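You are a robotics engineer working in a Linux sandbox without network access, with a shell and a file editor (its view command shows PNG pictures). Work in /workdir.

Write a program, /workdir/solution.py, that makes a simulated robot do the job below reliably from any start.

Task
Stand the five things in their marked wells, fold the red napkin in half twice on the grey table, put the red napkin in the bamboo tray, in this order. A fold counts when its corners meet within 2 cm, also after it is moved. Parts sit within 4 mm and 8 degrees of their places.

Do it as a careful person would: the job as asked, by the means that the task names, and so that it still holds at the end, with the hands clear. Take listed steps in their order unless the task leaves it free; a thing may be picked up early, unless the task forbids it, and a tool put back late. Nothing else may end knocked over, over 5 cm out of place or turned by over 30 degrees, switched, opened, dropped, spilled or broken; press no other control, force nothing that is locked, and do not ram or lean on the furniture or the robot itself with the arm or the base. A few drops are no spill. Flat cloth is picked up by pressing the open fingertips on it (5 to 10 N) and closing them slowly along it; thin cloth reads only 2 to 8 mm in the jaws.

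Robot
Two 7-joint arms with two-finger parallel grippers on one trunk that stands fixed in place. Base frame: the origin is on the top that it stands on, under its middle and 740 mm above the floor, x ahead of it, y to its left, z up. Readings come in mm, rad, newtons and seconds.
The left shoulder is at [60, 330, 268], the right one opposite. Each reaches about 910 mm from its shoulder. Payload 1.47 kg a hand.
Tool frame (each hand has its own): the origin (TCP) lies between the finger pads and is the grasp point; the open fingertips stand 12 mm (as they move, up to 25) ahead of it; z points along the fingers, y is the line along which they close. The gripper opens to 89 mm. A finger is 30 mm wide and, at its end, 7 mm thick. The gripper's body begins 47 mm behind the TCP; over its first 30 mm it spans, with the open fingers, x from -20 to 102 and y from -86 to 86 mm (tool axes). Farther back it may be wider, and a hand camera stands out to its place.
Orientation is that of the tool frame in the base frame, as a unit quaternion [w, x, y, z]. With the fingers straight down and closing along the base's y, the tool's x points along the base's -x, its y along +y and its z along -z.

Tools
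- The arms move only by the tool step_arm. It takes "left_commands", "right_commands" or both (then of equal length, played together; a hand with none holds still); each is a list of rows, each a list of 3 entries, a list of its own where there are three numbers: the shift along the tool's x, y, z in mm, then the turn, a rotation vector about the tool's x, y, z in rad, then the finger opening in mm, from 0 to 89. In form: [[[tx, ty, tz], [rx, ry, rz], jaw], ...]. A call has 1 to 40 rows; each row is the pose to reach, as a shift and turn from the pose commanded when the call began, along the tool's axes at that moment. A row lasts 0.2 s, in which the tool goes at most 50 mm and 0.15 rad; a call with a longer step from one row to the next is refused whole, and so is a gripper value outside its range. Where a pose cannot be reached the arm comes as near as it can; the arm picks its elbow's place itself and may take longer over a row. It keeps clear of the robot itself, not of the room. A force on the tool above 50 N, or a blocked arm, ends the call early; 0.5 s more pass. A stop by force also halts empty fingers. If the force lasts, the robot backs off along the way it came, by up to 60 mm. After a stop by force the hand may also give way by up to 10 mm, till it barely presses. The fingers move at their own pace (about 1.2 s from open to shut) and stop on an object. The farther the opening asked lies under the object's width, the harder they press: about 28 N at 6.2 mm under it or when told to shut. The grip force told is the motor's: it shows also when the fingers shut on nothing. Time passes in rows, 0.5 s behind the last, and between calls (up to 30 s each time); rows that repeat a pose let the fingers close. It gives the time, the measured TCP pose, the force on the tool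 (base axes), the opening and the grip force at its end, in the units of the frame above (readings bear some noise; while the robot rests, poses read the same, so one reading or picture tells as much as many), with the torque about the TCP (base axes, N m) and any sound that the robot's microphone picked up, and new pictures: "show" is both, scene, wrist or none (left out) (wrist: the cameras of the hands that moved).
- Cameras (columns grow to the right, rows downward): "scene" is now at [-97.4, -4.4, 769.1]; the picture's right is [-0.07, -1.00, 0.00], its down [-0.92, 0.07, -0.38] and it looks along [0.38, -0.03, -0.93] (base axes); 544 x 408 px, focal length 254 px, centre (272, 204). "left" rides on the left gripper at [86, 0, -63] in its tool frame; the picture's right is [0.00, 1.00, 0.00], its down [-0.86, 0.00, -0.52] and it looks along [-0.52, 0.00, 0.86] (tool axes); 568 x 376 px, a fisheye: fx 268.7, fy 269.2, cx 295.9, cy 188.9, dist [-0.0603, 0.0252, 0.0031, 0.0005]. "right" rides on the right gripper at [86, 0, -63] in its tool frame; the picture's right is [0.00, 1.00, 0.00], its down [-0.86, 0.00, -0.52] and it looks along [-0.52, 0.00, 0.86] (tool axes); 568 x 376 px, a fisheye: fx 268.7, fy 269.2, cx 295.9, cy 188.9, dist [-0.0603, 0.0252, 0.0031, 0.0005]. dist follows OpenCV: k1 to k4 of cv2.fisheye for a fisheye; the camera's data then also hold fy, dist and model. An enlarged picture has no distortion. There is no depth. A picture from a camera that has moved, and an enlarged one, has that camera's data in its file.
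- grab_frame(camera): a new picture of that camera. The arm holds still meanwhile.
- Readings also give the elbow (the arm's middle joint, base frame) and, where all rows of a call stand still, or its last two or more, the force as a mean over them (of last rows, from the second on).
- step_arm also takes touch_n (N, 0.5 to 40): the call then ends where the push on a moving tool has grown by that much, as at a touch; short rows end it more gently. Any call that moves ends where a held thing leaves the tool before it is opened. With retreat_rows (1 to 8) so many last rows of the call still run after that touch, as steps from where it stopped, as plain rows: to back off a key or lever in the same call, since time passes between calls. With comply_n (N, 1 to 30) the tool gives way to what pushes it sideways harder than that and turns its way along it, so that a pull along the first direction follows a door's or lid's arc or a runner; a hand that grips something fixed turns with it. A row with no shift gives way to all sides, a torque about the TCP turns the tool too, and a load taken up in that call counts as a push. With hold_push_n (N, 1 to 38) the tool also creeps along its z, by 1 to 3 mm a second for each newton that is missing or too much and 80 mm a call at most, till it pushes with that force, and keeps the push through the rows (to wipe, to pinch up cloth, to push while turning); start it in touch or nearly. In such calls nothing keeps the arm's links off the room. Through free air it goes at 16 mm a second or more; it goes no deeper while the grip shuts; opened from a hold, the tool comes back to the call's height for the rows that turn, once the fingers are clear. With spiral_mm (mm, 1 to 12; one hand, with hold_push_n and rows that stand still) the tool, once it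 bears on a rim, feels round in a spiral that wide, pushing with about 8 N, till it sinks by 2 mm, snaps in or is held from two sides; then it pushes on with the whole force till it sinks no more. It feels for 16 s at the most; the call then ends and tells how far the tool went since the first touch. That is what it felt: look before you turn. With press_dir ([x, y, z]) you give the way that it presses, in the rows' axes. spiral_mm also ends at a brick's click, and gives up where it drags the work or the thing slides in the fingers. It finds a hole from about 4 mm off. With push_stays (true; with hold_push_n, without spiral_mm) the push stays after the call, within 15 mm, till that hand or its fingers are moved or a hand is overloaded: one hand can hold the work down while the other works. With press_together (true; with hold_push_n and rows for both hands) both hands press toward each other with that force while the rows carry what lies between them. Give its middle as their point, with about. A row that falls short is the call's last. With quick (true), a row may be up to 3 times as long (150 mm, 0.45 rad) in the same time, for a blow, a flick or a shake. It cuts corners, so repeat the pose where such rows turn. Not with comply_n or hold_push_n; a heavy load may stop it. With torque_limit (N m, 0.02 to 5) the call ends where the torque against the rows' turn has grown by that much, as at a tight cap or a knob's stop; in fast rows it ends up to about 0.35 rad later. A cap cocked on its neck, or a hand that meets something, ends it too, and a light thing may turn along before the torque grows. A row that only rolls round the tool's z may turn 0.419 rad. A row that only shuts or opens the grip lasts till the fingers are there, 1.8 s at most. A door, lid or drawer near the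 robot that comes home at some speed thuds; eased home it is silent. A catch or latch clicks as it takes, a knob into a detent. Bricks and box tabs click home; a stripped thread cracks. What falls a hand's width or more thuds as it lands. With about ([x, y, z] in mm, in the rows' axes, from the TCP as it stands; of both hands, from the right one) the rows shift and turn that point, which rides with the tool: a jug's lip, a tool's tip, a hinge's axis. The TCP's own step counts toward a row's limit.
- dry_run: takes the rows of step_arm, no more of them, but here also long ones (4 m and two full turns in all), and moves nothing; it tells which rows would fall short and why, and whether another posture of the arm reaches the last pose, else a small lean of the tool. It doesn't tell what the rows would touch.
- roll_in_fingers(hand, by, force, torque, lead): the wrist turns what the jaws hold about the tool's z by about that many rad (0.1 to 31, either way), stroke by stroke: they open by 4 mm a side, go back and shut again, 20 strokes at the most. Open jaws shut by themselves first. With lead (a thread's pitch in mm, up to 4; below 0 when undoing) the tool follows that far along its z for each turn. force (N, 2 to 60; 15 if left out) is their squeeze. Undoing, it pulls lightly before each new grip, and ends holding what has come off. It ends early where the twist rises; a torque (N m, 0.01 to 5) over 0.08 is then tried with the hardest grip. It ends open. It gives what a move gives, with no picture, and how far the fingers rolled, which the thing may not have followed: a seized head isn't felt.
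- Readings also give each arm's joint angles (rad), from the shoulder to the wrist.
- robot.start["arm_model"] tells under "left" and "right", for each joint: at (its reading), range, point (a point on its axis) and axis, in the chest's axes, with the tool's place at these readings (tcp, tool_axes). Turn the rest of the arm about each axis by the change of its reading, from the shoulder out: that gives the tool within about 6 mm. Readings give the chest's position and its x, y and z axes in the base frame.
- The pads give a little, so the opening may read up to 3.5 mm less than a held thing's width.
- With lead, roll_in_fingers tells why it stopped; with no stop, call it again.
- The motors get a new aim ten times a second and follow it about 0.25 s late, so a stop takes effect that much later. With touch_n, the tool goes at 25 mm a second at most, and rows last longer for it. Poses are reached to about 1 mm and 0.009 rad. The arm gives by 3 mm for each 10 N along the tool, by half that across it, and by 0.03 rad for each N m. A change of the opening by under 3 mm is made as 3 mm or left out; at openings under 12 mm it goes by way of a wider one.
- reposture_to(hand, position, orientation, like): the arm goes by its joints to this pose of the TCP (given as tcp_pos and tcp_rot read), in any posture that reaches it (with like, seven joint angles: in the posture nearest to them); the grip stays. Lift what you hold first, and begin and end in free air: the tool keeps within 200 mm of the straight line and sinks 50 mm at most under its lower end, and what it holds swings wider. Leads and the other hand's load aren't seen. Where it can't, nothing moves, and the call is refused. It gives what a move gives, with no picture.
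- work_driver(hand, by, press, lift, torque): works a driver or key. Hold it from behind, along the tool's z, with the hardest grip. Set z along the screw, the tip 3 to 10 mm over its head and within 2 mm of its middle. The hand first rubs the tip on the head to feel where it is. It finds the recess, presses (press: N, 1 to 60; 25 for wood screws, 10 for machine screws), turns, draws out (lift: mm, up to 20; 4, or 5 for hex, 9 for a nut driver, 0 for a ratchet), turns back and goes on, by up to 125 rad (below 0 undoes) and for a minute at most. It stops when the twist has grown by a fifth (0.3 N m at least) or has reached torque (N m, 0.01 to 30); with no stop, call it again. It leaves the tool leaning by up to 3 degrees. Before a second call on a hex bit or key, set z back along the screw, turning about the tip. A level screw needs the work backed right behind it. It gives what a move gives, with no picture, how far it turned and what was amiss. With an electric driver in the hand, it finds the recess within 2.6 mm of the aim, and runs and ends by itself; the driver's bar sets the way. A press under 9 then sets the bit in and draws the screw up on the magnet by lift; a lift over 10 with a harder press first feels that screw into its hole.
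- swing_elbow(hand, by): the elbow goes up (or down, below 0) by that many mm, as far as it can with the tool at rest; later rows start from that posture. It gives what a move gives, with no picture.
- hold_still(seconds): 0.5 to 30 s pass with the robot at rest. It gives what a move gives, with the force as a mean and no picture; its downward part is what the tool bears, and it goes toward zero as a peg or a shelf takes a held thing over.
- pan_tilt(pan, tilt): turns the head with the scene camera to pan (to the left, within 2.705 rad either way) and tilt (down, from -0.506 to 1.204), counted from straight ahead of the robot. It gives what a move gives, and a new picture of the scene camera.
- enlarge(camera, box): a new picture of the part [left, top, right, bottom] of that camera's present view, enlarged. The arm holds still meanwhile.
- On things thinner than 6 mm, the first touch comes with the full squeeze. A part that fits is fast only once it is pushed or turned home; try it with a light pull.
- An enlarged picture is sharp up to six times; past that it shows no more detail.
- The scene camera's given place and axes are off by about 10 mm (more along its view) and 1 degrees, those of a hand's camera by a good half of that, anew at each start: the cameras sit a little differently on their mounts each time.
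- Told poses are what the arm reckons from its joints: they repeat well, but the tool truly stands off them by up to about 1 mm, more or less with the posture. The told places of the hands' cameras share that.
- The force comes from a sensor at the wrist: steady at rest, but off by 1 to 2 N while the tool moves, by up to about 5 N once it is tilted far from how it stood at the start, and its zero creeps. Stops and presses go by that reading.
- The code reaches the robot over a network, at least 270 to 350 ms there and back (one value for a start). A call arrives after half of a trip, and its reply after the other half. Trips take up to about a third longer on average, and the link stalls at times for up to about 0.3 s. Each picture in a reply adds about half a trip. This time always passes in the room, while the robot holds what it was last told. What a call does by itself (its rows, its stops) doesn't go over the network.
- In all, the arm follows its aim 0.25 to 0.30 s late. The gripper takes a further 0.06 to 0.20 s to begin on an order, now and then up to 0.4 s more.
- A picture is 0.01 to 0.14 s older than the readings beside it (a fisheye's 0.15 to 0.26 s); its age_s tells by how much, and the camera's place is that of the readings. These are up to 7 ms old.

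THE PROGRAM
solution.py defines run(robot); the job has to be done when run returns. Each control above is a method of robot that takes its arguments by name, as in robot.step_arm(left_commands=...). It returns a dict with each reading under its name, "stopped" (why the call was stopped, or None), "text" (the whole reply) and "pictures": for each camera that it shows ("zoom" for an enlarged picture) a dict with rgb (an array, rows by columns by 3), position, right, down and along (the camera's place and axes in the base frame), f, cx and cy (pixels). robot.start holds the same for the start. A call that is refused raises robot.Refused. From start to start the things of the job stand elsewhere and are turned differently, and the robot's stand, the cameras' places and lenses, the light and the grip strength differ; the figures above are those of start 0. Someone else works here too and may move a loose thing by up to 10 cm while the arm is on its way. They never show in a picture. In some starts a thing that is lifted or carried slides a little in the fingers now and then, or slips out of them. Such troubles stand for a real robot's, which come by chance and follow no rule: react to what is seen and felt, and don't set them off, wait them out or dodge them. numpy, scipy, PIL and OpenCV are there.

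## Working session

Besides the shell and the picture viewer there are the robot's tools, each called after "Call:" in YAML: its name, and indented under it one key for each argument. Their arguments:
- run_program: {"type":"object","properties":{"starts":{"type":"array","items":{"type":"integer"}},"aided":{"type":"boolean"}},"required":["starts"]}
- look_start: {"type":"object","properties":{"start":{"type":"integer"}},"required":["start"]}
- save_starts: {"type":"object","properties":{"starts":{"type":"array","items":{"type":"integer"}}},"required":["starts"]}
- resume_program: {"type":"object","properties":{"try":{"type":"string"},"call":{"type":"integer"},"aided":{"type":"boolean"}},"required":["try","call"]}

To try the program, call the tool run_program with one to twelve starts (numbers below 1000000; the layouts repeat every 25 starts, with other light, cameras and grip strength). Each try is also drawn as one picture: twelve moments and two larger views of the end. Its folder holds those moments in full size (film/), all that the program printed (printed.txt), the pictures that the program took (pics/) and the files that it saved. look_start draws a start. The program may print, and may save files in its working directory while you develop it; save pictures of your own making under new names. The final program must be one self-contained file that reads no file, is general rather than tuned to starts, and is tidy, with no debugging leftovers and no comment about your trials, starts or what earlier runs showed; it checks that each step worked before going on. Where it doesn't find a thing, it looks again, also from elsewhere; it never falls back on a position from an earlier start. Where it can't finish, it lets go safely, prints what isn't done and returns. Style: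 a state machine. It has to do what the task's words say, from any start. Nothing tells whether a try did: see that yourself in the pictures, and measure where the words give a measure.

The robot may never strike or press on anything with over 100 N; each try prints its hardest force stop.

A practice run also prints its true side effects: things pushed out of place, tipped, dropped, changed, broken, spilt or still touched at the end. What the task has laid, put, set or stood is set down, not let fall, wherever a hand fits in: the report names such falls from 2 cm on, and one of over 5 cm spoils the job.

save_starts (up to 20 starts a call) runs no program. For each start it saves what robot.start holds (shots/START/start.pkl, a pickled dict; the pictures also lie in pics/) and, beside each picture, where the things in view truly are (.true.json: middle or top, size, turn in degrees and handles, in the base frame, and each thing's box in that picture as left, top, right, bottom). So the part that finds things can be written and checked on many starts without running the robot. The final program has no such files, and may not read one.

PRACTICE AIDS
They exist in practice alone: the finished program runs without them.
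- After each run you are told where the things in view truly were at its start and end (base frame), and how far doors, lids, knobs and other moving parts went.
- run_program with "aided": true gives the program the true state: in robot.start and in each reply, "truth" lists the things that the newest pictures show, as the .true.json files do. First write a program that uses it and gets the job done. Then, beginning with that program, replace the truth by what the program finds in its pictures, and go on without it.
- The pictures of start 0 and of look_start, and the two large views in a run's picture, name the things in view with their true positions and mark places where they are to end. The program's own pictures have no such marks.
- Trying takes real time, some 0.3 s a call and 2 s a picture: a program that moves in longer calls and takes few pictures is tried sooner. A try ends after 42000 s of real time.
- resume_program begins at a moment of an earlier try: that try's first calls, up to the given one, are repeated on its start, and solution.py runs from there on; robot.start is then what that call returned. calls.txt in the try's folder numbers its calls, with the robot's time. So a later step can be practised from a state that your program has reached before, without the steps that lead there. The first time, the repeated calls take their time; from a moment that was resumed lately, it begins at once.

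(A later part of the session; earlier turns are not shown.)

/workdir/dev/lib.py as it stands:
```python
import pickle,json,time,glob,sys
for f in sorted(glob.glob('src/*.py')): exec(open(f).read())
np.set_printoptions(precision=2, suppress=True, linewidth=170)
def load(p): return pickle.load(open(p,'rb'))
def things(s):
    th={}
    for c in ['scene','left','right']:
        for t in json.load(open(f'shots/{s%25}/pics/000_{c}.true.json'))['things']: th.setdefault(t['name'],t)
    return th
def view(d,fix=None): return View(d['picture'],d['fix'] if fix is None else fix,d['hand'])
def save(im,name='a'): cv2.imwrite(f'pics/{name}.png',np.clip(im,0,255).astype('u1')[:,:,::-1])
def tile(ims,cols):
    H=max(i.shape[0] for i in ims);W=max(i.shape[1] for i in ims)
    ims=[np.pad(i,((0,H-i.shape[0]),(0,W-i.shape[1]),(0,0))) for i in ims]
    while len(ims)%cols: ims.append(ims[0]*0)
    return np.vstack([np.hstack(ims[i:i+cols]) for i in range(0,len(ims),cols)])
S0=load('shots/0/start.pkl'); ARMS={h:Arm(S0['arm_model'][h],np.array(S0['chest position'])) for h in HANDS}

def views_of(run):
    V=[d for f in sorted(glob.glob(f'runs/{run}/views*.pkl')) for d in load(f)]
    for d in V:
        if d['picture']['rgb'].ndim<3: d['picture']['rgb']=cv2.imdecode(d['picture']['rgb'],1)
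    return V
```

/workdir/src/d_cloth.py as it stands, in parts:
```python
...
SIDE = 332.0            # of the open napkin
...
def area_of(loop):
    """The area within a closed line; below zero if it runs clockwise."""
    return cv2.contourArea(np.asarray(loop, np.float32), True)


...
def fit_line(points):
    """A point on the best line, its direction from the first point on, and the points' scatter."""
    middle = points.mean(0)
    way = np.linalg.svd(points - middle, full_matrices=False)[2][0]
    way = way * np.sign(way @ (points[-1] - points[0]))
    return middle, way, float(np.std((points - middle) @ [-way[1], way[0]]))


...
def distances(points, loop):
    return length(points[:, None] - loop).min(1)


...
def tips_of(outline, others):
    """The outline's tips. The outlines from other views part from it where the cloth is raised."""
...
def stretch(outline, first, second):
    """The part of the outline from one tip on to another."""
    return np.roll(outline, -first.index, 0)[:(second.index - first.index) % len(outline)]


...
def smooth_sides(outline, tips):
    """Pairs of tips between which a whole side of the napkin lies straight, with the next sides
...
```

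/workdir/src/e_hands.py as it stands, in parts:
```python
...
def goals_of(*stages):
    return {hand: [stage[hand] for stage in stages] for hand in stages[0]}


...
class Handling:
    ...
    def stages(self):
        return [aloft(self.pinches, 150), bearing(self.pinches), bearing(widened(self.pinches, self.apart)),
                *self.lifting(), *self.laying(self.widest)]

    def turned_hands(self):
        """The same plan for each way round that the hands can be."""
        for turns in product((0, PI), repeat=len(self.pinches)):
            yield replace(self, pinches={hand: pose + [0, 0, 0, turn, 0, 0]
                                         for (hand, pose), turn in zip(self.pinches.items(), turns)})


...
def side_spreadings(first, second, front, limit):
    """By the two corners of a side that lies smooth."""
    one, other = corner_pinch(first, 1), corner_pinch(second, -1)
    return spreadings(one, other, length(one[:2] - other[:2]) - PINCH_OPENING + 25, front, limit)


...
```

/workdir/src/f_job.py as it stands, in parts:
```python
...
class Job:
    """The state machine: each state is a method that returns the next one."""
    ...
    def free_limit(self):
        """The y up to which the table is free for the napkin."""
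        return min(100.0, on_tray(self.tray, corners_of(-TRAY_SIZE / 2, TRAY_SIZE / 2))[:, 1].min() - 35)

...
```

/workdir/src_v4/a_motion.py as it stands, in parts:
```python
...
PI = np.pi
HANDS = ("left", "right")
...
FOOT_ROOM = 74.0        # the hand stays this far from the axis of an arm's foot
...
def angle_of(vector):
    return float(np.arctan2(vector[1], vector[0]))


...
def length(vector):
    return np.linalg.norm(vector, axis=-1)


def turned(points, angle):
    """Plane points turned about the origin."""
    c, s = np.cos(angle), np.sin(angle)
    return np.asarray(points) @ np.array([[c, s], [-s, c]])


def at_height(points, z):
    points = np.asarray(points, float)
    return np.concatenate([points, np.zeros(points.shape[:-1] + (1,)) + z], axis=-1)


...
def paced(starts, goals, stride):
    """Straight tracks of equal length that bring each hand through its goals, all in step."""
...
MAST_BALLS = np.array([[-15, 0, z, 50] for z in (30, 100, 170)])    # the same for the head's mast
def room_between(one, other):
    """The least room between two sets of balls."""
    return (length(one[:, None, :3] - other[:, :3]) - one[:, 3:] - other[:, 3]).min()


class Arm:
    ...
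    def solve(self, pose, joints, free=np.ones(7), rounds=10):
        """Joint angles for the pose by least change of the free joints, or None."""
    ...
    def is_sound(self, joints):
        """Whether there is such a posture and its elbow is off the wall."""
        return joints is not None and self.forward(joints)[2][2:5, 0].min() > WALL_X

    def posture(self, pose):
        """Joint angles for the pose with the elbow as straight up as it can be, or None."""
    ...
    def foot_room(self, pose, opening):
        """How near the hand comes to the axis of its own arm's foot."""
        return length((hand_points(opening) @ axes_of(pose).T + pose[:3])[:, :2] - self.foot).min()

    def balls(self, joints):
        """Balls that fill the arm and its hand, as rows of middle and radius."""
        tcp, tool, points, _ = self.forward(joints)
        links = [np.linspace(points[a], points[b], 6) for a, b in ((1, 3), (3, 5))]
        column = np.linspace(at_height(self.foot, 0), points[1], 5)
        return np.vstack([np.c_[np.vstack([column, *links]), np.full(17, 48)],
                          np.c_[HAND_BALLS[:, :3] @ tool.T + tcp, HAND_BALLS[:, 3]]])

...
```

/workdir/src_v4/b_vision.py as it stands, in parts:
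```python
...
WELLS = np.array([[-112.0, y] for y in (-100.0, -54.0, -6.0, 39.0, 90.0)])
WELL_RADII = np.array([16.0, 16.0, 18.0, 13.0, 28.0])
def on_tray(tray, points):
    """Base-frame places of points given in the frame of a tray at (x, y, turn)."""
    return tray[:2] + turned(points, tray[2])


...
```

```bash
cd /workdir; python3 - <<'E'
import pickle,glob,numpy as np
for f in sorted(glob.glob('shots/*/start.pkl'),key=lambda f:int(f.split('/')[1])):
    s=pickle.load(open(f,'rb')); o=[]
    for c in ('scene','left','right'):
        im=np.asarray(s['pictures'][c]['rgb']); h,w=im.shape[:2]; p=im[h//8:h//2,w//4:3*w//4].reshape(-1,3)
        o.append(f"{c} {np.percentile(p[:,1],75):4.0f} sat {np.mean(p.max(1)>252):.2f}")
    print(f.split('/')[1],*o,sep=' | ')
E
```

```text
0 | scene  161 sat 0.11 | left  145 sat 0.00 | right  164 sat 0.01
1 | scene  114 sat 0.00 | left  130 sat 0.00 | right  139 sat 0.00
2 | scene  107 sat 0.01 | left  144 sat 0.00 | right  147 sat 0.00
3 | scene  101 sat 0.00 | left  122 sat 0.00 | right  147 sat 0.00
4 | scene  142 sat 0.01 | left  153 sat 0.00 | right  172 sat 0.00
5 | scene  103 sat 0.00 | left  150 sat 0.00 | right  148 sat 0.01
6 | scene  115 sat 0.00 | left  170 sat 0.00 | right  142 sat 0.00
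7 | scene  129 sat 0.00 | left  110 sat 0.00 | right  173 sat 0.02
8 | scene  116 sat 0.03 | left  158 sat 0.00 | right  150 sat 0.00
9 | scene  112 sat 0.00 | left  123 sat 0.00 | right  138 sat 0.00
10 | scene  100 sat 0.00 | left  131 sat 0.00 | right  130 sat 0.00
11 | scene  113 sat 0.00 | left  101 sat 0.00 | right  140 sat 0.00
12 | scene   88 sat 0.00 | left  129 sat 0.00 | right  126 sat 0.00
13 | scene  126 sat 0.01 | left  149 sat 0.00 | right  158 sat 0.01
14 | scene  140 sat 0.00 | left  160 sat 0.00 | right  183 sat 0.02
15 | scene  135 sat 0.02 | left  150 sat 0.00 | right  169 sat 0.01
16 | scene  126 sat 0.00 | left  174 sat 0.00 | right  183 sat 0.00
17 | scene  105 sat 0.00 | left  117 sat 0.00 | right  134 sat 0.00
18 | scene  121 sat 0.02 | left  125 sat 0.00 | right  141 sat 0.01
19 | scene  115 sat 0.00 | left  161 sat 0.00 | right  166 sat 0.01
20 | scene  125 sat 0.00 | left  179 sat 0.07 | right  155 sat 0.00
21 | scene  147 sat 0.00 | left  152 sat 0.00 | right  174 sat 0.00
22 | scene  143 sat 0.00 | left  161 sat 0.05 | right  195 sat 0.09
23 | scene  112 sat 0.00 | left  127 sat 0.00 | right  141 sat 0.01
24 | scene  120 sat 0.00 | left  148 sat 0.00 | right  142 sat 0.00
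57 | scene  122 sat 0.00 | left  145 sat 0.00 | right  244 sat 0.30
500 | scene  104 sat 0.00 | left  144 sat 0.00 | right  126 sat 0.00
501 | scene  123 sat 0.00 | left  136 sat 0.00 | right  134 sat 0.00
502 | scene  120 sat 0.00 | left  133 sat 0.00 | right  147 sat 0.00
503 | scene  126 sat 0.00 | left  127 sat 0.00 | right  137 sat 0.00
504 | scene  102 sat 0.00 | left  133 sat 0.00 | right  145 sat 0.00
505 | scene  108 sat 0.00 | left  137 sat 0.00 | right  139 sat 0.01
506 | scene  114 sat 0.00 | left  128 sat 0.00 | right  144 sat 0.01
507 | scene  127 sat 0.02 | left  134 sat 0.01 | right  127 sat 0.00
508 | scene  121 sat 0.01 | left  142 sat 0.00 | right  173 sat 0.00
509 | scene  107 sat 0.00 | left  120 sat 0.00 | right  147 sat 0.01
510 | scene  116 sat 0.00 | left  167 sat 0.01 | right  150 sat 0.00
511 | scene  146 sat 0.03 | left  153 sat 0.00 | right  165 sat 0.00
512 | scene  126 sat 0.00 | left  156 sat 0.00 | right  166 sat 0.00
513 | scene  113 sat 0.00 | left  122 sat 0.00 | right  144 sat 0.00
514 | scene  117 sat 0.00 | left  135 sat 0.00 | right  165 sat 0.01
515 | scene  117 sat 0.00 | left  129 sat 0.00 | right  182 sat 0.04
516 | scene  109 sat 0.00 | left  125 sat 0.00 | right  152 sat 0.00
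517 | scene  109 sat 0.00 | left  126 sat 0.00 | right  140 sat 0.01
518 | scene   82 sat 0.00 | left   90 sat 0.00 | right  132 sat 0.00
```

```bash
cd /workdir; cat > dev/t52.py <<'E'
import re,ast,glob,sys,numpy as np
np.set_printoptions(precision=0,suppress=True)
L=np.linalg.norm
rows=[]
for f in sorted(g for r in sys.argv[1:] for g in glob.glob(f'runs/{r}_*/log.txt')):
    last=None;p=None;g=None;k=0
    for l in open(f):
        if l.startswith('Trouble'): p=None
        if l.startswith('   TRUE'):
            c=np.array(ast.literal_eval(re.search(r'\[\[.*\]\]',l).group(0)),float)
            if p and p[0]!='half' and len(p[1])==2 and g: rows.append((f[5:-8],k,last,p,g,c))
            last=c;p=None
        m=re.match(r'   pinch (\w+) (\{.*\})',l)
        if m: p=(m.group(1),ast.literal_eval(m.group(2)));k+=1;g=None
        m=re.match(r'   pinched (\[.*\])',l)
        if m: g=ast.literal_eval(m.group(1))
for r,k,c0,(kind,P),g,c in rows:
    a,b=P['left'][3],P['right'][3]
    if (a-b)%2==0: continue
    d0=L(c0[a,:2]-c0[b,:2]); 
    ta,tb=(2*a-b)%4,(2*b-a)%4
    clean=abs(d0-331)<7 and max(c0[a,2],c0[b,2])<5 and all(29<=P[h][4]<=42 for h in P) and max(g)<2.6
    u=c[a,:2]-c[b,:2]; w=L(u); u/=w; m=(c[a,:2]+c[b,:2])/2; v=np.array([-u[1],u[0]]); v*=np.sign(v@(c[ta,:2]-m))
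    way='edge' if kind=='edge' else '+y' if m[1]>0 else '-y'
    loc=lambda i,s:(round(s*u@(c[i,:2]-m)-166),round(v@(c[i,:2]-m)-332),int(c[i,2]))
    cen=c0[:,:2].mean(0); inw=lambda h:'in ' if np.cos(P[h][1]-np.arctan2(*(cen-P[h][0])[::-1]))>0 else 'out'
    m0=(c0[a,:2]+c0[b,:2])/2-cen; side=['front','left ','back ','right'][int(round(np.arctan2(m0[1],m0[0])/(np.pi/2)))%4]
    print('CLEAN' if clean else 'dirty',way.ljust(4),side,r[:3],r[9:].ljust(2),k,'held',a,b,inw('left'),inw('right'),'w',round(d0),'->',round(w),'z',int(c[a,2]),int(c[b,2]),'| trail',round(L(c[ta,:2]-c[tb,:2])),loc(ta,1),loc(tb,-1), '| before',round(L(c0[ta,:2]-c0[tb,:2])),round(L(c0[ta,:2]-c0[a,:2])),round(L(c0[b,:2]-c0[tb,:2])))
E
python3 dev/t52.py 058 060 062 | sort -k1,3 | grep CLEAN
```

```text
CLEAN +y   front 058 17 3 held 0 1 in  out w 333 -> 321 z 1 1 | trail 310 (-15, -10, 12) (-7, -28, 1) | before 190 281 245
CLEAN +y   front 058 19 3 held 0 1 in  out w 330 -> 337 z 1 3 | trail 288 (-20, -19, 1) (-26, -55, 1) | before 214 262 195
CLEAN +y   front 058 9  4 held 0 1 in  out w 332 -> 337 z 1 1 | trail 327 (-12, -11, 12) (7, -25, 1) | before 258 295 299
CLEAN +y   front 060 39 5 held 1 2 in  out w 332 -> 334 z 1 1 | trail 292 (0, -72, 1) (-42, -39, 1) | before 270 235 282
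CLEAN +y   front 062 47 6 held 1 2 in  out w 334 -> 334 z 1 1 | trail 325 (-1, -41, 1) (-8, 0, 4) | before 328 262 329
CLEAN +y   front 062 47 7 held 2 3 in  out w 332 -> 334 z 1 1 | trail 295 (-8, -5, 1) (-29, -17, 1) | before 291 334 325
CLEAN +y   front 062 48 5 held 1 2 in  out w 335 -> 319 z 1 1 | trail 331 (31, -21, 1) (-33, 0, 1) | before 329 261 330
CLEAN +y   front 062 48 6 held 2 3 in  out w 333 -> 336 z 1 2 | trail 284 (-25, -19, 1) (-22, -18, 1) | before 313 319 331
CLEAN +y   front 062 49 4 held 0 1 in  out w 334 -> 333 z 1 1 | trail 326 (-10, -21, 3) (3, 0, 1) | before 325 309 330
CLEAN +y   front 062 51 3 held 3 0 in  out w 332 -> 331 z 1 1 | trail 325 (0, 2, 5) (-7, -2, 1) | before 292 325 325
CLEAN +y   front 062 52 3 held 3 0 in  out w 331 -> 334 z 1 1 | trail 329 (3, -6, 1) (-6, 1, 1) | before 314 269 329
CLEAN +y   front 062 58 4 held 0 1 in  out w 333 -> 271 z 1 1 | trail 317 (18, -29, 1) (-35, 0, 1) | before 242 307 301
CLEAN +y   left  062 47 3 held 3 0 in  out w 331 -> 331 z 1 1 | trail 268 (-65, -9, 1) (-19, -111, 1) | before 334 327 265
CLEAN edge back  058 13 5 held 1 0 in  out w 331 -> 328 z 2 1 | trail 329 (-2, -4, 4) (-1, -1, 3) | before 328 327 330
CLEAN edge back  058 16 5 held 2 1 in  out w 329 -> 331 z 1 1 | trail 332 (-7, -6, 12) (7, -8, 1) | before 291 322 211
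CLEAN edge back  058 23 2 held 2 1 out in  w 330 -> 331 z 1 1 | trail 315 (-21, -38, 24) (3, -7, 7) | before 260 274 272
CLEAN edge back  060 36 5 held 0 3 in  out w 329 -> 332 z 1 3 | trail 337 (-2, -2, 1) (7, 1, 1) | before 193 295 307
CLEAN edge back  060 37 4 held 1 0 in  in  w 328 -> 331 z 1 1 | trail 328 (0, -4, 1) (-4, -2, 1) | before 323 320 330
CLEAN edge back  060 38 5 held 2 1 in  in  w 333 -> 335 z 3 2 | trail 324 (-9, -13, 10) (1, 1, 1) | before 322 321 335
CLEAN edge back  060 38 6 held 2 1 in  in  w 335 -> 333 z 3 1 | trail 260 (-20, -11, 10) (-52, -9, 1) | before 324 319 333
CLEAN edge back  060 39 7 held 2 1 out out w 329 -> 331 z 1 2 | trail 324 (-14, -14, 12) (6, 0, 6) | before 323 320 334
CLEAN edge back  060 42 2 held 2 1 out out w 334 -> 326 z 1 1 | trail 260 (-23, -8, 5) (-49, -8, 1) | before 280 312 323
CLEAN edge back  060 42 3 held 2 1 out out w 326 -> 324 z 1 4 | trail 259 (-16, -8, 6) (-57, -3, 1) | before 260 325 327
CLEAN edge back  060 42 4 held 2 1 out out w 324 -> 327 z 1 3 | trail 259 (-13, -4, 6) (-59, -3, 1) | before 259 325 333
CLEAN edge back  060 43 2 held 2 1 in  out w 335 -> 335 z 1 1 | trail 332 (-5, -4, 1) (5, 0, 6) | before 258 301 247
CLEAN edge back  060 43 3 held 2 1 in  out w 335 -> 330 z 1 2 | trail 330 (-8, -3, 1) (6, 1, 6) | before 332 328 332
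CLEAN edge back  062 47 4 held 3 2 in  in  w 330 -> 329 z 2 1 | trail 265 (-59, -8, 1) (-7, -1, 1) | before 222 331 268
CLEAN edge back  062 47 8 held 2 1 in  in  w 327 -> 331 z 1 2 | trail 334 (-1, 0, 2) (3, 1, 1) | before 316 334 295
CLEAN edge back  062 48 3 held 3 2 out out w 335 -> 327 z 1 1 | trail 266 (-55, -12, 2) (-12, 3, 1) | before 262 292 315
CLEAN edge back  062 49 2 held 2 1 in  out w 329 -> 326 z 1 1 | trail 325 (-21, -9, 11) (14, -5, 1) | before 267 225 312
CLEAN edge back  062 55 2 held 2 1 in  out w 337 -> 333 z 1 1 | trail 327 (-6, -5, 1) (2, 1, 3) | before 217 302 266
CLEAN edge back  062 56 2 held 2 1 in  out w 333 -> 331 z 1 1 | trail 323 (-18, 0, 1) (10, -5, 1) | before 206 274 281
CLEAN edge back  062 58 6 held 1 0 out out w 328 -> 330 z 1 1 | trail 324 (1, 1, 1) (-9, -12, 14) | before 291 335 304
CLEAN edge left  058 19 4 held 1 0 in  in  w 337 -> 331 z 4 1 | trail 254 (-70, -9, 3) (-8, -3, 1) | before 288 278 314
CLEAN edge left  058 9  5 held 1 0 in  in  w 337 -> 329 z 1 1 | trail 329 (2, -3, 1) (-5, -4, 11) | before 327 307 321
CLEAN edge left  060 39 6 held 2 1 in  in  w 334 -> 329 z 1 1 | trail 323 (-14, -12, 12) (6, 2, 6) | before 292 296 260
CLEAN edge left  060 41 6 held 1 0 in  in  w 329 -> 330 z 1 1 | trail 328 (-4, -6, 1) (0, -3, 1) | before 322 333 314
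CLEAN edge left  060 45 6 held 1 0 in  in  w 334 -> 329 z 2 1 | trail 326 (-6, -5, 1) (0, -6, 11) | before 320 323 321
CLEAN edge left  062 47 2 held 3 2 in  in  w 330 -> 327 z 1 1 | trail 265 (-64, -7, 1) (-4, 2, 1) | before 322 295 312
CLEAN edge left  062 48 8 held 3 2 in  out w 330 -> 329 z 1 1 | trail 329 (0, -4, 1) (-3, -1, 1) | before 313 335 314
CLEAN edge left  062 49 7 held 2 1 in  in  w 336 -> 325 z 1 2 | trail 318 (-25, -6, 10) (11, -13, 11) | before 303 328 313
CLEAN edge left  062 53 7 held 2 1 in  in  w 329 -> 328 z 1 1 | trail 323 (-15, -12, 11) (6, 2, 1) | before 319 312 298
CLEAN edge left  062 58 7 held 2 1 in  in  w 333 -> 326 z 1 1 | trail 324 (-16, -9, 13) (8, 0, 1) | before 320 324 330
CLEAN edge right 058 0  4 held 2 1 in  in  w 332 -> 334 z 1 1 | trail 327 (1, -2, 1) (-6, -3, 7) | before 217 300 219
CLEAN edge right 058 13 4 held 1 0 in  in  w 333 -> 331 z 1 1 | trail 328 (0, -5, 4) (-4, -2, 3) | before 233 307 264
CLEAN edge right 058 19 5 held 0 3 out in  w 329 -> 333 z 1 1 | trail 338 (0, -4, 5) (6, 1, 1) | before 330 331 254
CLEAN edge right 060 37 3 held 1 0 in  in  w 335 -> 328 z 1 1 | trail 323 (5, -12, 1) (-14, -2, 1) | before 289 303 331
```

```bash
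cd /workdir; cat dev/t20.py dev/t46.py dev/t42.py; python3 dev/t20.py pics/surv062.pkl 062 | tail -3
```

```text
exec(open('dev/lib.py').read())
import os
def surveys(run):
    V=[d for d in views_of(run) if d['tag']=='survey_napkin']; out=[]
    for a,b,c in zip(V,V[1:],V[2:]):
        if all(length(d['hand'][0]-L[:3])<9 for d,L in zip((a,b,c),LOOKOUTS)): out.append((a,b,c))
    return out
if __name__=='__main__':
    data=[]
    for r in sys.argv[2:]:
      for d in sorted(glob.glob(f'runs/{r}*')):
        run=os.path.basename(d)
        for k,tri in enumerate(surveys(run)):
            o=[napkin_outline(view(x)) for x in tri]
            if any(x is None for x in o): continue
            t=[t for t in tri[1]['truth'] or [] if t['name']=='red napkin']
            data.append(dict(run=run,k=k,n=tri[1]['n'],outlines=o,true=np.array(t[0]['own_corners']) if t else None,view=tri[1]))
    pickle.dump(data,open(sys.argv[1],'wb')); print(len(data))
# offline: which spread is planned for each surveyed state, given the last hold
exec(open('dev/lib.py').read())
class Fake:
    start=S0; Refused=RuntimeError
ims=[]; P=Plan((110,-330),(530,130),2.4)
for d in [d for f in ('057','058','060') for d in load(f'pics/surv{f}.pkl')]:
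    if not eval(sys.argv[1]): continue
    s=int(d['run'].split('start')[1]); job=Job(Fake()); job.front=500.6; job.tray=np.array([300.5,things(s)['bamboo tray']['centre'][1] if 'bamboo tray' in things(s) else 270,0.])
    pin=[l for l in open(f"runs/{d['run']}/log.txt") if l.startswith('   pinch ')]
    if d['k'] and d['k']<=len(pin):
        job.repeats=1; job.last_hold=np.array([165,job.free_limit()-166]) if 'edge' in pin[d['k']-1] else np.array([325,job.free_limit()-25])
    a,o,b=d['outlines']; job.outline=o; job.tips=tips_of(o,(a,b)); job.areas=[area_of(o)]; t0=time.time()
    if lies_open(o): plan=next((w for e in middle_lines(o,job.tips) for w in job.safe_ways(halvings(e,job.free_limit()-205))),None); what='fold'
    else: plan=next(job.ways_to_spread(),None); what='one' if plan and len(plan.pinches)==1 else 'none' if not plan else ('edge' if plan.course.way==PI else 'y+' if plan.course.way>0 else 'y-')+('F' if any(1 for _,*p in smooth_sides(o,job.tips) for q in side_spreadings(*p,job.front,job.free_limit()) if q.widest==plan.widest) else 'R')
    v=view(d['view']); im=np.ascontiguousarray(np.clip(P.draw(v,v.rgb,1.0)[::-1,::-1]*1.25,0,255)); px=lambda p:tuple(int(a) for a in (np.array(im.shape[1::-1])-1-P.pixel_of(p[:2])))
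    if plan:
        for h,p in plan.pinches.items():
            u=22*unit(p[3]+PI/2); cv2.line(im,px(p[:2]-u),px(p[:2]+u),(0,255,255) if h=='left' else (255,255,255),2)
    for c in d['true']: cv2.circle(im,px(c),2,(0,255,0),-1)
    cv2.putText(im,f"{s} {d['k']} {what}",(2,12),0,0.4,(255,255,0),1); ims.append(im)
save(tile(ims,9),sys.argv[2] if sys.argv[2:] else 'a')
exec(open('dev/lib.py').read())
D=[d for f in ('057','058','060') for d in load(f'pics/surv{f}.pkl')]
for d in D:
    o=d['outlines'][1]; a=area_of(o)/SIDE**2
    if a<0.92: continue
    c=d['true']; q,stray=square_of(o); sides=length(q-np.roll(q,1,0))
    ts=length(c[:,:2]-np.roll(c[:,:2],1,0)); tips=tips_of(o,d['outlines'][::2])
    print(d['run'][:3],d['run'].split('start')[1],d['k'],f'a {a:.2f} stray {stray:.1f} corner {distances(q,o).max():.1f} sides',(sides-SIDE).round().astype(int),'true sides',(ts-SIDE).round().astype(int),'diag',(length(c[:2,:2]-c[2:,:2])-SIDE*2**.5).round().astype(int),'z',c[:,2].astype(int),lies_open(o),len(middle_lines(o,tips)))
66
```

```bash
cd /workdir; cat > dev/t53.py <<'E'
exec(open('dev/lib.py').read())
D=[d for f in ('057','058','060','062') for d in load(f'pics/surv{f}.pkl')]
R=[]
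for d in D:
    a,o,b=d['outlines']; c=d['true']
    if c is None or area_of(o)<0.6*SIDE**2: continue
    tips=tips_of(o,(a,b))
    for stray,f,s in smooth_sides(o,tips):
        e=[length(c[:,:2]-t.place) for t in (f,s)]; err=max(x.min() for x in e); z=max(c[x.argmin(),2] for x in e)
        run=s.place-f.place; L=length(run); st=stretch(o,f,s); off=turned(st-f.place,-angle_of(run))[:,1]
        n=45
        adj=[np.roll(o[::-1],f.index,0)[3:n],np.roll(o,-s.index,0)[3:n]]; ls=[fit_line(x) for x in adj]
        ang=[float(l[1]@run/L*sg) for l,sg in zip(ls,(1,-1))]
        m=(f.place+s.place)/2-o.mean(0); side=['front','left ','back ','right'][int(round(angle_of(m)/(PI/2)))%4]
        par=np.mean([distances(st[5:-5],x) for x in (a,b)],0).max()
        R.append(dict(run=d['run'][:3]+' '+d['run'][9:],k=d['k'],side=side,err=err,z=z,stray=stray,L=L-SIDE,inn=off.max(),out=-off.min(),ang=ang,trust=sorted([f.trust,s.trust]),par=par,sc=[l[2] for l in ls],area=area_of(o)/SIDE**2))
pickle.dump(R,open('pics/sides.pkl','wb'))
for r in R:
    if r['run'][:3]=='062' and r['area']<0.985: print(r['run'],r['k'],r['side'],'GOOD' if r['err']<9 and r['z']<6 else 'bad ',f"err {r['err']:.0f} z {r['z']:.0f} stray {r['stray']:.1f} L {r['L']:.0f} in {r['inn']:.0f} out {r['out']:.0f} ang {np.array(r['ang'])} trust {np.array(r['trust'])} par {r['par']:.1f}")
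print(len(R))
E
python3 dev/t53.py
```

```text
062 47 1 left  GOOD err 4 z 1 stray 11.5 L -1 in 1 out 5 ang [0.15 0.25] trust [0.4  0.65] par 3.5
062 47 1 left  bad  err 16 z 1 stray 15.3 L 2 in 24 out 14 ang [ 0.19 -0.05] trust [0.08 0.65] par 8.0
062 47 2 left  bad  err 32 z 1 stray 20.0 L -5 in 18 out 0 ang [-0.13  0.12] trust [0.49 0.63] par 6.5
062 47 2 back  GOOD err 5 z 1 stray 17.6 L -2 in 3 out 3 ang [ 0.22 -0.07] trust [0.45 0.63] par 3.6
062 47 2 right GOOD err 5 z 1 stray 9.1 L 2 in 2 out 8 ang [0.03 0.04] trust [0.35 0.45] par 4.6
062 47 3 left  bad  err 33 z 1 stray 16.3 L -5 in 14 out 2 ang [-0.11  0.08] trust [0.53 0.71] par 8.1
062 47 3 back  GOOD err 7 z 1 stray 9.3 L -2 in 2 out 4 ang [ 0.12 -0.06] trust [0.43 0.53] par 3.9
062 47 4 back  GOOD err 8 z 2 stray 21.3 L 2 in 2 out 4 ang [ 0.28 -0.01] trust [0.46 0.56] par 4.1
062 47 4 left  bad  err 32 z 2 stray 22.0 L -7 in 20 out 0 ang [-0.14  0.09] trust [0.56 0.59] par 6.5
062 47 4 right GOOD err 8 z 1 stray 5.9 L 1 in 2 out 6 ang [ 0.05 -0.03] trust [0.32 0.46] par 5.5
062 47 5 right GOOD err 7 z 2 stray 8.2 L 1 in 1 out 7 ang [ 0.1  -0.02] trust [0.39 0.43] par 5.3
062 47 5 back  bad  err 36 z 2 stray 13.4 L -5 in 11 out 1 ang [-0.1   0.06] trust [0.43 0.6 ] par 7.0
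062 47 5 front GOOD err 4 z 1 stray 6.4 L 1 in 2 out 6 ang [ 0.02 -0.02] trust [0.39 0.73] par 18.6
062 47 7 front bad  err 17 z 1 stray 17.4 L -0 in 18 out -0 ang [-0.07  0.1 ] trust [0.09 0.62] par 12.0
062 47 7 left  GOOD err 6 z 1 stray 22.0 L 4 in 3 out 5 ang [0.29 0.01] trust [0.59 0.62] par 3.7
062 47 7 back  GOOD err 7 z 1 stray 5.9 L -3 in 2 out 4 ang [ 0.01 -0.05] trust [0.39 0.59] par 4.0
062 48 1 left  GOOD err 5 z 1 stray 18.0 L 2 in 9 out 4 ang [0.22 0.16] trust [0.08 0.55] par 5.6
062 48 1 front bad  err 60 z 1 stray 23.2 L -2 in 8 out 29 ang [-0.15  0.17] trust [0.08 0.11] par 23.4
062 48 2 back  GOOD err 8 z 1 stray 11.0 L 7 in 5 out -0 ang [0.1  0.04] trust [0.45 0.59] par 3.6
062 48 3 left  bad  err 29 z 2 stray 22.9 L -7 in 21 out 1 ang [-0.14  0.08] trust [0.01 0.69] par 23.0
062 48 3 back  GOOD err 8 z 1 stray 17.7 L -0 in 7 out 3 ang [ 0.25 -0.03] trust [0.4  0.69] par 3.6
062 48 3 right GOOD err 8 z 1 stray 12.0 L 6 in 2 out 8 ang [ 0.08 -0.02] trust [0.36 0.4 ] par 4.6
062 48 4 back  bad  err 36 z 2 stray 12.7 L -5 in 8 out 3 ang [-0.11  0.06] trust [0.45 0.62] par 7.0
062 48 4 right GOOD err 6 z 1 stray 7.5 L 3 in 2 out 6 ang [0.05 0.01] trust [0.31 0.45] par 4.8
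062 48 4 front GOOD err 4 z 1 stray 7.6 L 5 in 2 out 5 ang [ 0.05 -0.02] trust [0.31 0.62] par 26.0
062 48 6 front bad  err 15 z 2 stray 21.7 L -4 in 20 out 1 ang [-0.06  0.09] trust [0.04 0.09] par 22.8
062 48 6 left  GOOD err 5 z 2 stray 21.5 L 5 in 2 out 2 ang [0.26 0.03] trust [0.04 0.64] par 9.7
062 48 6 back  bad  err 21 z 1 stray 19.8 L -0 in 6 out 22 ang [ 0.1  -0.11] trust [0.17 0.64] par 5.1
062 49 1 back  GOOD err 4 z 1 stray 5.3 L -4 in 3 out 3 ang [0.02 0.02] trust [0.56 0.58] par 2.6
062 49 5 front GOOD err 3 z 1 stray 9.8 L 3 in 0 out 9 ang [0.05 0.02] trust [0.37 0.43] par 29.2
062 49 5 left  bad  err 24 z 1 stray 9.9 L -7 in 2 out 7 ang [ 0.01 -0.02] trust [0.17 0.37] par 8.5
062 49 6 left  GOOD err 3 z 1 stray 6.2 L 2 in 2 out 5 ang [-0.   0.1] trust [0.03 0.5 ] par 11.7
062 49 6 front bad  err 10 z 10 stray 10.5 L 5 in 3 out 8 ang [0.01 0.02] trust [0.03 0.23] par 31.2
062 49 9 right bad  err 14 z 3 stray 23.8 L 7 in 1 out 21 ang [0.13 0.13] trust [0.01 0.15] par 21.1
062 49 10 front GOOD err 5 z 2 stray 11.4 L -4 in 3 out 6 ang [ 0.13 -0.06] trust [0.03 0.4 ] par 31.3
062 51 1 back  bad  err 10 z 5 stray 7.9 L -5 in 2 out 6 ang [0.   0.04] trust [0.22 0.49] par 3.2
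062 51 2 front bad  err 12 z 1 stray 16.2 L 7 in 2 out 13 ang [ 0.09 -0.02] trust [0.24 0.42] par 20.8
062 51 2 right GOOD err 8 z 1 stray 11.2 L -7 in 6 out -0 ang [-0.05 -0.03] trust [0.42 0.52] par 4.8
062 51 2 left  bad  err 12 z 1 stray 23.2 L -13 in 1 out 17 ang [ 0.04 -0.11] trust [0.24 0.33] par 4.6
062 52 1 back  bad  err 38 z 1 stray 9.8 L -5 in 6 out 8 ang [-0.06  0.07] trust [0.21 0.68] par 7.0
062 52 2 front GOOD err 9 z 1 stray 12.1 L 6 in 1 out 9 ang [ 0.05 -0.01] trust [0.33 0.6 ] par 22.1
062 52 2 right GOOD err 5 z 1 stray 6.3 L -4 in 5 out -0 ang [-0.02 -0.03] trust [0.6 0.6] par 3.1
062 52 2 back  bad  err 36 z 1 stray 14.2 L 1 in -0 out 14 ang [-0.08  0.05] trust [0.25 0.6 ] par 6.5
062 53 2 back  bad  err 12 z 1 stray 21.5 L -3 in 3 out 22 ang [-0.14  0.2 ] trust [0.15 0.51] par 3.3
062 53 3 right GOOD err 5 z 2 stray 8.2 L -1 in 2 out 2 ang [ 0.1  -0.09] trust [0.26 0.53] par 4.3
062 53 3 back  bad  err 34 z 1 stray 17.2 L 8 in 1 out 16 ang [0.06 0.18] trust [0.17 0.53] par 6.8
062 53 4 right GOOD err 7 z 2 stray 7.1 L 0 in 4 out 1 ang [ 0.13 -0.05] trust [0.12 0.48] par 4.1
062 53 4 back  bad  err 31 z 1 stray 22.3 L 8 in -0 out 25 ang [0.07 0.16] trust [0.23 0.48] par 4.3
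062 53 5 left  bad  err 20 z 3 stray 10.9 L -12 in 1 out 4 ang [-0.    0.05] trust [0.66 0.7 ] par 3.1
062 53 5 front GOOD err 3 z 3 stray 4.2 L 1 in 4 out 1 ang [0.06 0.  ] trust [0.35 0.7 ] par 26.4
062 53 6 right bad  err 19 z 7 stray 22.9 L -3 in 8 out 22 ang [ 0.08 -0.13] trust [0.09 0.52] par 7.0
062 53 6 left  GOOD err 3 z 2 stray 5.0 L -2 in 5 out 0 ang [-0.01  0.04] trust [0.62 0.65] par 3.1
062 53 8 left  bad  err 20 z 1 stray 12.4 L -12 in 8 out 2 ang [-0.01 -0.05] trust [0.29 0.72] par 6.6
062 53 8 front bad  err 15 z 1 stray 16.1 L -15 in 1 out 9 ang [0.   0.06] trust [0.42 0.72] par 26.6
062 53 8 right GOOD err 5 z 1 stray 7.5 L -2 in 2 out 7 ang [ 0.06 -0.06] trust [0.42 0.42] par 4.9
062 53 9 back  bad  err 38 z 11 stray 14.0 L -0 in 7 out 16 ang [ 0.13 -0.14] trust [0.16 0.52] par 7.5
062 53 9 left  bad  err 19 z 1 stray 16.6 L -13 in 4 out 3 ang [-0.06  0.15] trust [0.52 0.69] par 2.1
062 53 9 front GOOD err 3 z 1 stray 8.0 L -5 in 1 out 6 ang [-0.   -0.03] trust [0.42 0.69] par 16.9
062 54 1 back  bad  err 21 z 1 stray 12.1 L -5 in 1 out 10 ang [0.07 0.06] trust [0.48 0.56] par 6.5
062 54 2 front GOOD err 4 z 1 stray 9.2 L 0 in 1 out 9 ang [ 0.03 -0.03] trust [0.36 0.53] par 27.4
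062 54 2 back  bad  err 20 z 1 stray 7.9 L -3 in 7 out 4 ang [-0.02 -0.  ] trust [0.46 0.51] par 5.5
062 54 2 right bad  err 10 z 1 stray 6.8 L -6 in 2 out 3 ang [ 0.01 -0.03] trust [0.36 0.51] par 5.1
062 54 3 front GOOD err 4 z 1 stray 9.1 L 1 in 1 out 9 ang [ 0.01 -0.04] trust [0.4  0.53] par 27.5
062 54 3 right GOOD err 7 z 1 stray 6.0 L -5 in 2 out 1 ang [ 0.01 -0.04] trust [0.4  0.59] par 4.5
062 54 3 back  bad  err 21 z 1 stray 5.1 L 2 in 3 out 4 ang [-0.01 -0.  ] trust [0.47 0.59] par 6.5
062 55 1 back  GOOD err 5 z 1 stray 15.8 L 5 in 1 out 2 ang [0.17 0.03] trust [0.56 0.66] par 2.4
062 55 1 left  bad  err 29 z 1 stray 22.1 L 3 in -0 out 24 ang [0.12 0.19] trust [0.2  0.66] par 5.0
062 56 1 back  GOOD err 2 z 1 stray 5.4 L 0 in 1 out 4 ang [0.07 0.02] trust [0.65 0.74] par 2.5
062 58 1 back  bad  err 30 z 1 stray 12.0 L -11 in 6 out 8 ang [-0.06  0.06] trust [0.18 0.67] par 6.8
062 58 1 front bad  err 65 z 1 stray 20.5 L 4 in 6 out 34 ang [0.09 0.03] trust [0.17 0.25] par 11.1
062 58 2 front bad  err 6 z 13 stray 12.8 L -3 in 0 out 12 ang [ 0.06 -0.06] trust [0.28 0.67] par 25.1
062 58 2 right GOOD err 2 z 1 stray 5.4 L -0 in 2 out 7 ang [ 0.06 -0.  ] trust [0.58 0.67] par 3.5
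062 58 3 front GOOD err 1 z 1 stray 8.7 L 2 in 2 out 4 ang [-0.02  0.1 ] trust [0.6  0.61] par 19.0
062 58 4 front GOOD err 2 z 1 stray 3.0 L 0 in 1 out 3 ang [0.03 0.03] trust [0.66 0.67] par 23.0
062 58 5 left  GOOD err 2 z 1 stray 9.4 L 4 in 3 out 2 ang [ 0.11 -0.03] trust [0.5  0.62] par 3.1
062 58 5 back  GOOD err 4 z 1 stray 5.3 L -1 in 3 out 5 ang [ 0.   -0.01] trust [0.52 0.62] par 4.2
344
```

```bash
cd /workdir; cat > dev/t54.py <<'E'
exec(open('dev/lib.py').read())
class Fake:
    start=S0; Refused=RuntimeError
def why(rig,goals,obstacles):
    names=['hover','pinch','drawn']+[f'lift{i}' for i in range(6)]+[f'lay{i}' for i in range(6)]
    joints={h:rig.arms[h].posture(p[0]) for h,p in goals.items()}; room=np.inf; at=''
    for k in range(len(goals['left'])):
        tr=paced({h:p[max(k-1,0)] for h,p in goals.items()},{h:[p[k]] for h,p in goals.items()},70)
        for stage in zip(*tr.values()):
            for h,pose in zip(tr,stage):
                if joints[h] is None: return f'{h} no posture'
                j=rig.arms[h].solve(pose,joints[h])
                if j is None: return f'{h} unreachable at {names[k]} j={joints[h]}'
                if not rig.arms[h].is_sound(j): return f'{h} wall at {names[k]}'
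                joints[h]=j
                if rig.arms[h].foot_room(pose,44)<FOOT_ROOM: return f'{h} foot at {names[k]}'
            arms=[rig.arms[h].balls(joints[h]) for h in joints]; r=room_between(*arms)
            if r<room: room,at=r,names[k]
            if room_between(np.vstack(arms),np.vstack([obstacles,MAST_BALLS]))<0: return f'obstacle at {names[k]}'
    return f'room {room:.0f} at {at}'
if __name__=='__main__':
  for d in load('pics/surv062.pkl'):
    s=int(d['run'].split('start')[1])
    if (s,d['k']) not in eval(sys.argv[1]): continue
    job=Job(Fake()); job.front=500.6; job.tray=np.array([300.5,270.,0.]); a,o,b=d['outlines']; tips=tips_of(o,(a,b))
    seated = np.c_[at_height(on_tray(job.tray, WELLS), 52), WELL_RADII + 10]
    for stray,f,t in smooth_sides(o,tips):
        m=(f.place+t.place)/2-o.mean(0); side=['front','left ','back ','right'][int(round(angle_of(m)/(PI/2)))%4]
        if side!=sys.argv[2]: continue
        print(s,d['k'],side,f.place,t.place)
        for plan in side_spreadings(f,t,job.front,job.free_limit())[:int(sys.argv[3])]:
            for w in plan.turned_hands(): print('   ',round(plan.course.way,1),[p[[0,1,3]].round(1).tolist() for p in w.pinches.values()],why(job.rig,goals_of(*w.stages()),seated))
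E
python3 dev/t54.py "[(47,2),(48,3),(53,3),(58,2),(52,2)]" right 1; python3 -c "
exec(open('dev/lib.py').read())
for h in HANDS: print(ARMS[h].low,ARMS[h].high,ARMS[h].foot)"; grep -h "pinch edge" runs/058_start0/log.txt runs/060_start37/log.txt
```

```text
47 2 right [ 154.92 -234.03] [ 489.38 -235.84]
    3.1 [[191.2, -227.8, 1.3], [454.6, -224.0, -4.6]] room -2 at lift1
    3.1 [[191.2, -227.8, 1.3], [454.6, -224.0, -1.5]] right wall at lay4
    3.1 [[191.2, -227.8, 4.5], [454.6, -224.0, -4.6]] room -2 at lift1
    3.1 [[191.2, -227.8, 4.5], [454.6, -224.0, -1.5]] right wall at lay4
48 3 right [ 155.56 -225.94] [ 493.39 -222.4 ]
    3.1 [[191.7, -219.0, 1.4], [458.7, -210.2, -4.7]] room -1 at lift2
    3.1 [[191.7, -219.0, 1.4], [458.7, -210.2, -1.5]] right wall at lay4
    3.1 [[191.7, -219.0, 4.5], [458.7, -210.2, -4.7]] room -1 at lift2
    3.1 [[191.7, -219.0, 4.5], [458.7, -210.2, -1.5]] right wall at lay4
52 2 right [ 157.9  -230.92] [ 486. -218.]
    3.1 [[188.8, -211.0, 1.8], [452.0, -204.0, -4.7]] room 3 at lift2
    3.1 [[188.8, -211.0, 1.8], [452.0, -204.0, -1.6]] right wall at lay4
    3.1 [[188.8, -211.0, 4.9], [452.0, -204.0, -4.7]] room 3 at lift2
    3.1 [[188.8, -211.0, 4.9], [452.0, -204.0, -1.6]] right wall at lay4
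53 3 right [ 161.11 -244.24] [ 486.79 -186.89]
    3.1 [[193.1, -226.0, 1.7], [450.7, -180.0, -4.5]] room -14 at lift2
    3.1 [[193.1, -226.0, 1.7], [450.7, -180.0, -1.4]] right wall at lay4
    3.1 [[193.1, -226.0, 4.8], [450.7, -180.0, -4.5]] room -14 at lift2
    3.1 [[193.1, -226.0, 4.8], [450.7, -180.0, -1.4]] right wall at lay4
58 2 right [ 154.66 -218.94] [ 486.2  -211.03]
    3.1 [[190.3, -210.0, 1.4], [450.9, -200.9, -4.6]] room 3 at lift2
    3.1 [[190.3, -210.0, 1.4], [450.9, -200.9, -1.5]] right wall at lay4
    3.1 [[190.3, -210.0, 4.6], [450.9, -200.9, -4.6]] room 3 at lift2
    3.1 [[190.3, -210.0, 4.6], [450.9, -200.9, -1.5]] right wall at lay4
[-3.05 -2.02 -3.05 -0.05 -3.05 -1.66 -3.05] [3.05 2.06 3.05 3.16 3.05 3.11 3.05] [ 59.9 330.1]
[-3.05 -2.02 -3.05 -0.05 -3.05 -1.66 -3.05] [3.05 2.06 3.05 3.16 3.05 3.11 3.05] [  59.9 -329.9]
   pinch edge {'left': ([199.0, -183.0], 1.5, 'corner', 2, 35), 'right': ([463.0, -159.0], -4.6, 'corner', 1, 35)}
   pinch edge {'left': ([242.0, 68.0], -0.0, 'corner', 2, 29), 'right': ([222.0, -189.0], 0.0, 'corner', 1, 35)}
   pinch edge {'left': ([183.0, -206.0], 1.4, 'corner', 1, 38), 'right': ([447.0, -209.0], 1.6, 'corner', 0, 34)}
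   pinch edge {'left': ([175.0, 60.0], -0.1, 'corner', 1, 40), 'right': ([178.0, -199.0], 0.0, 'corner', 0, 33)}
```

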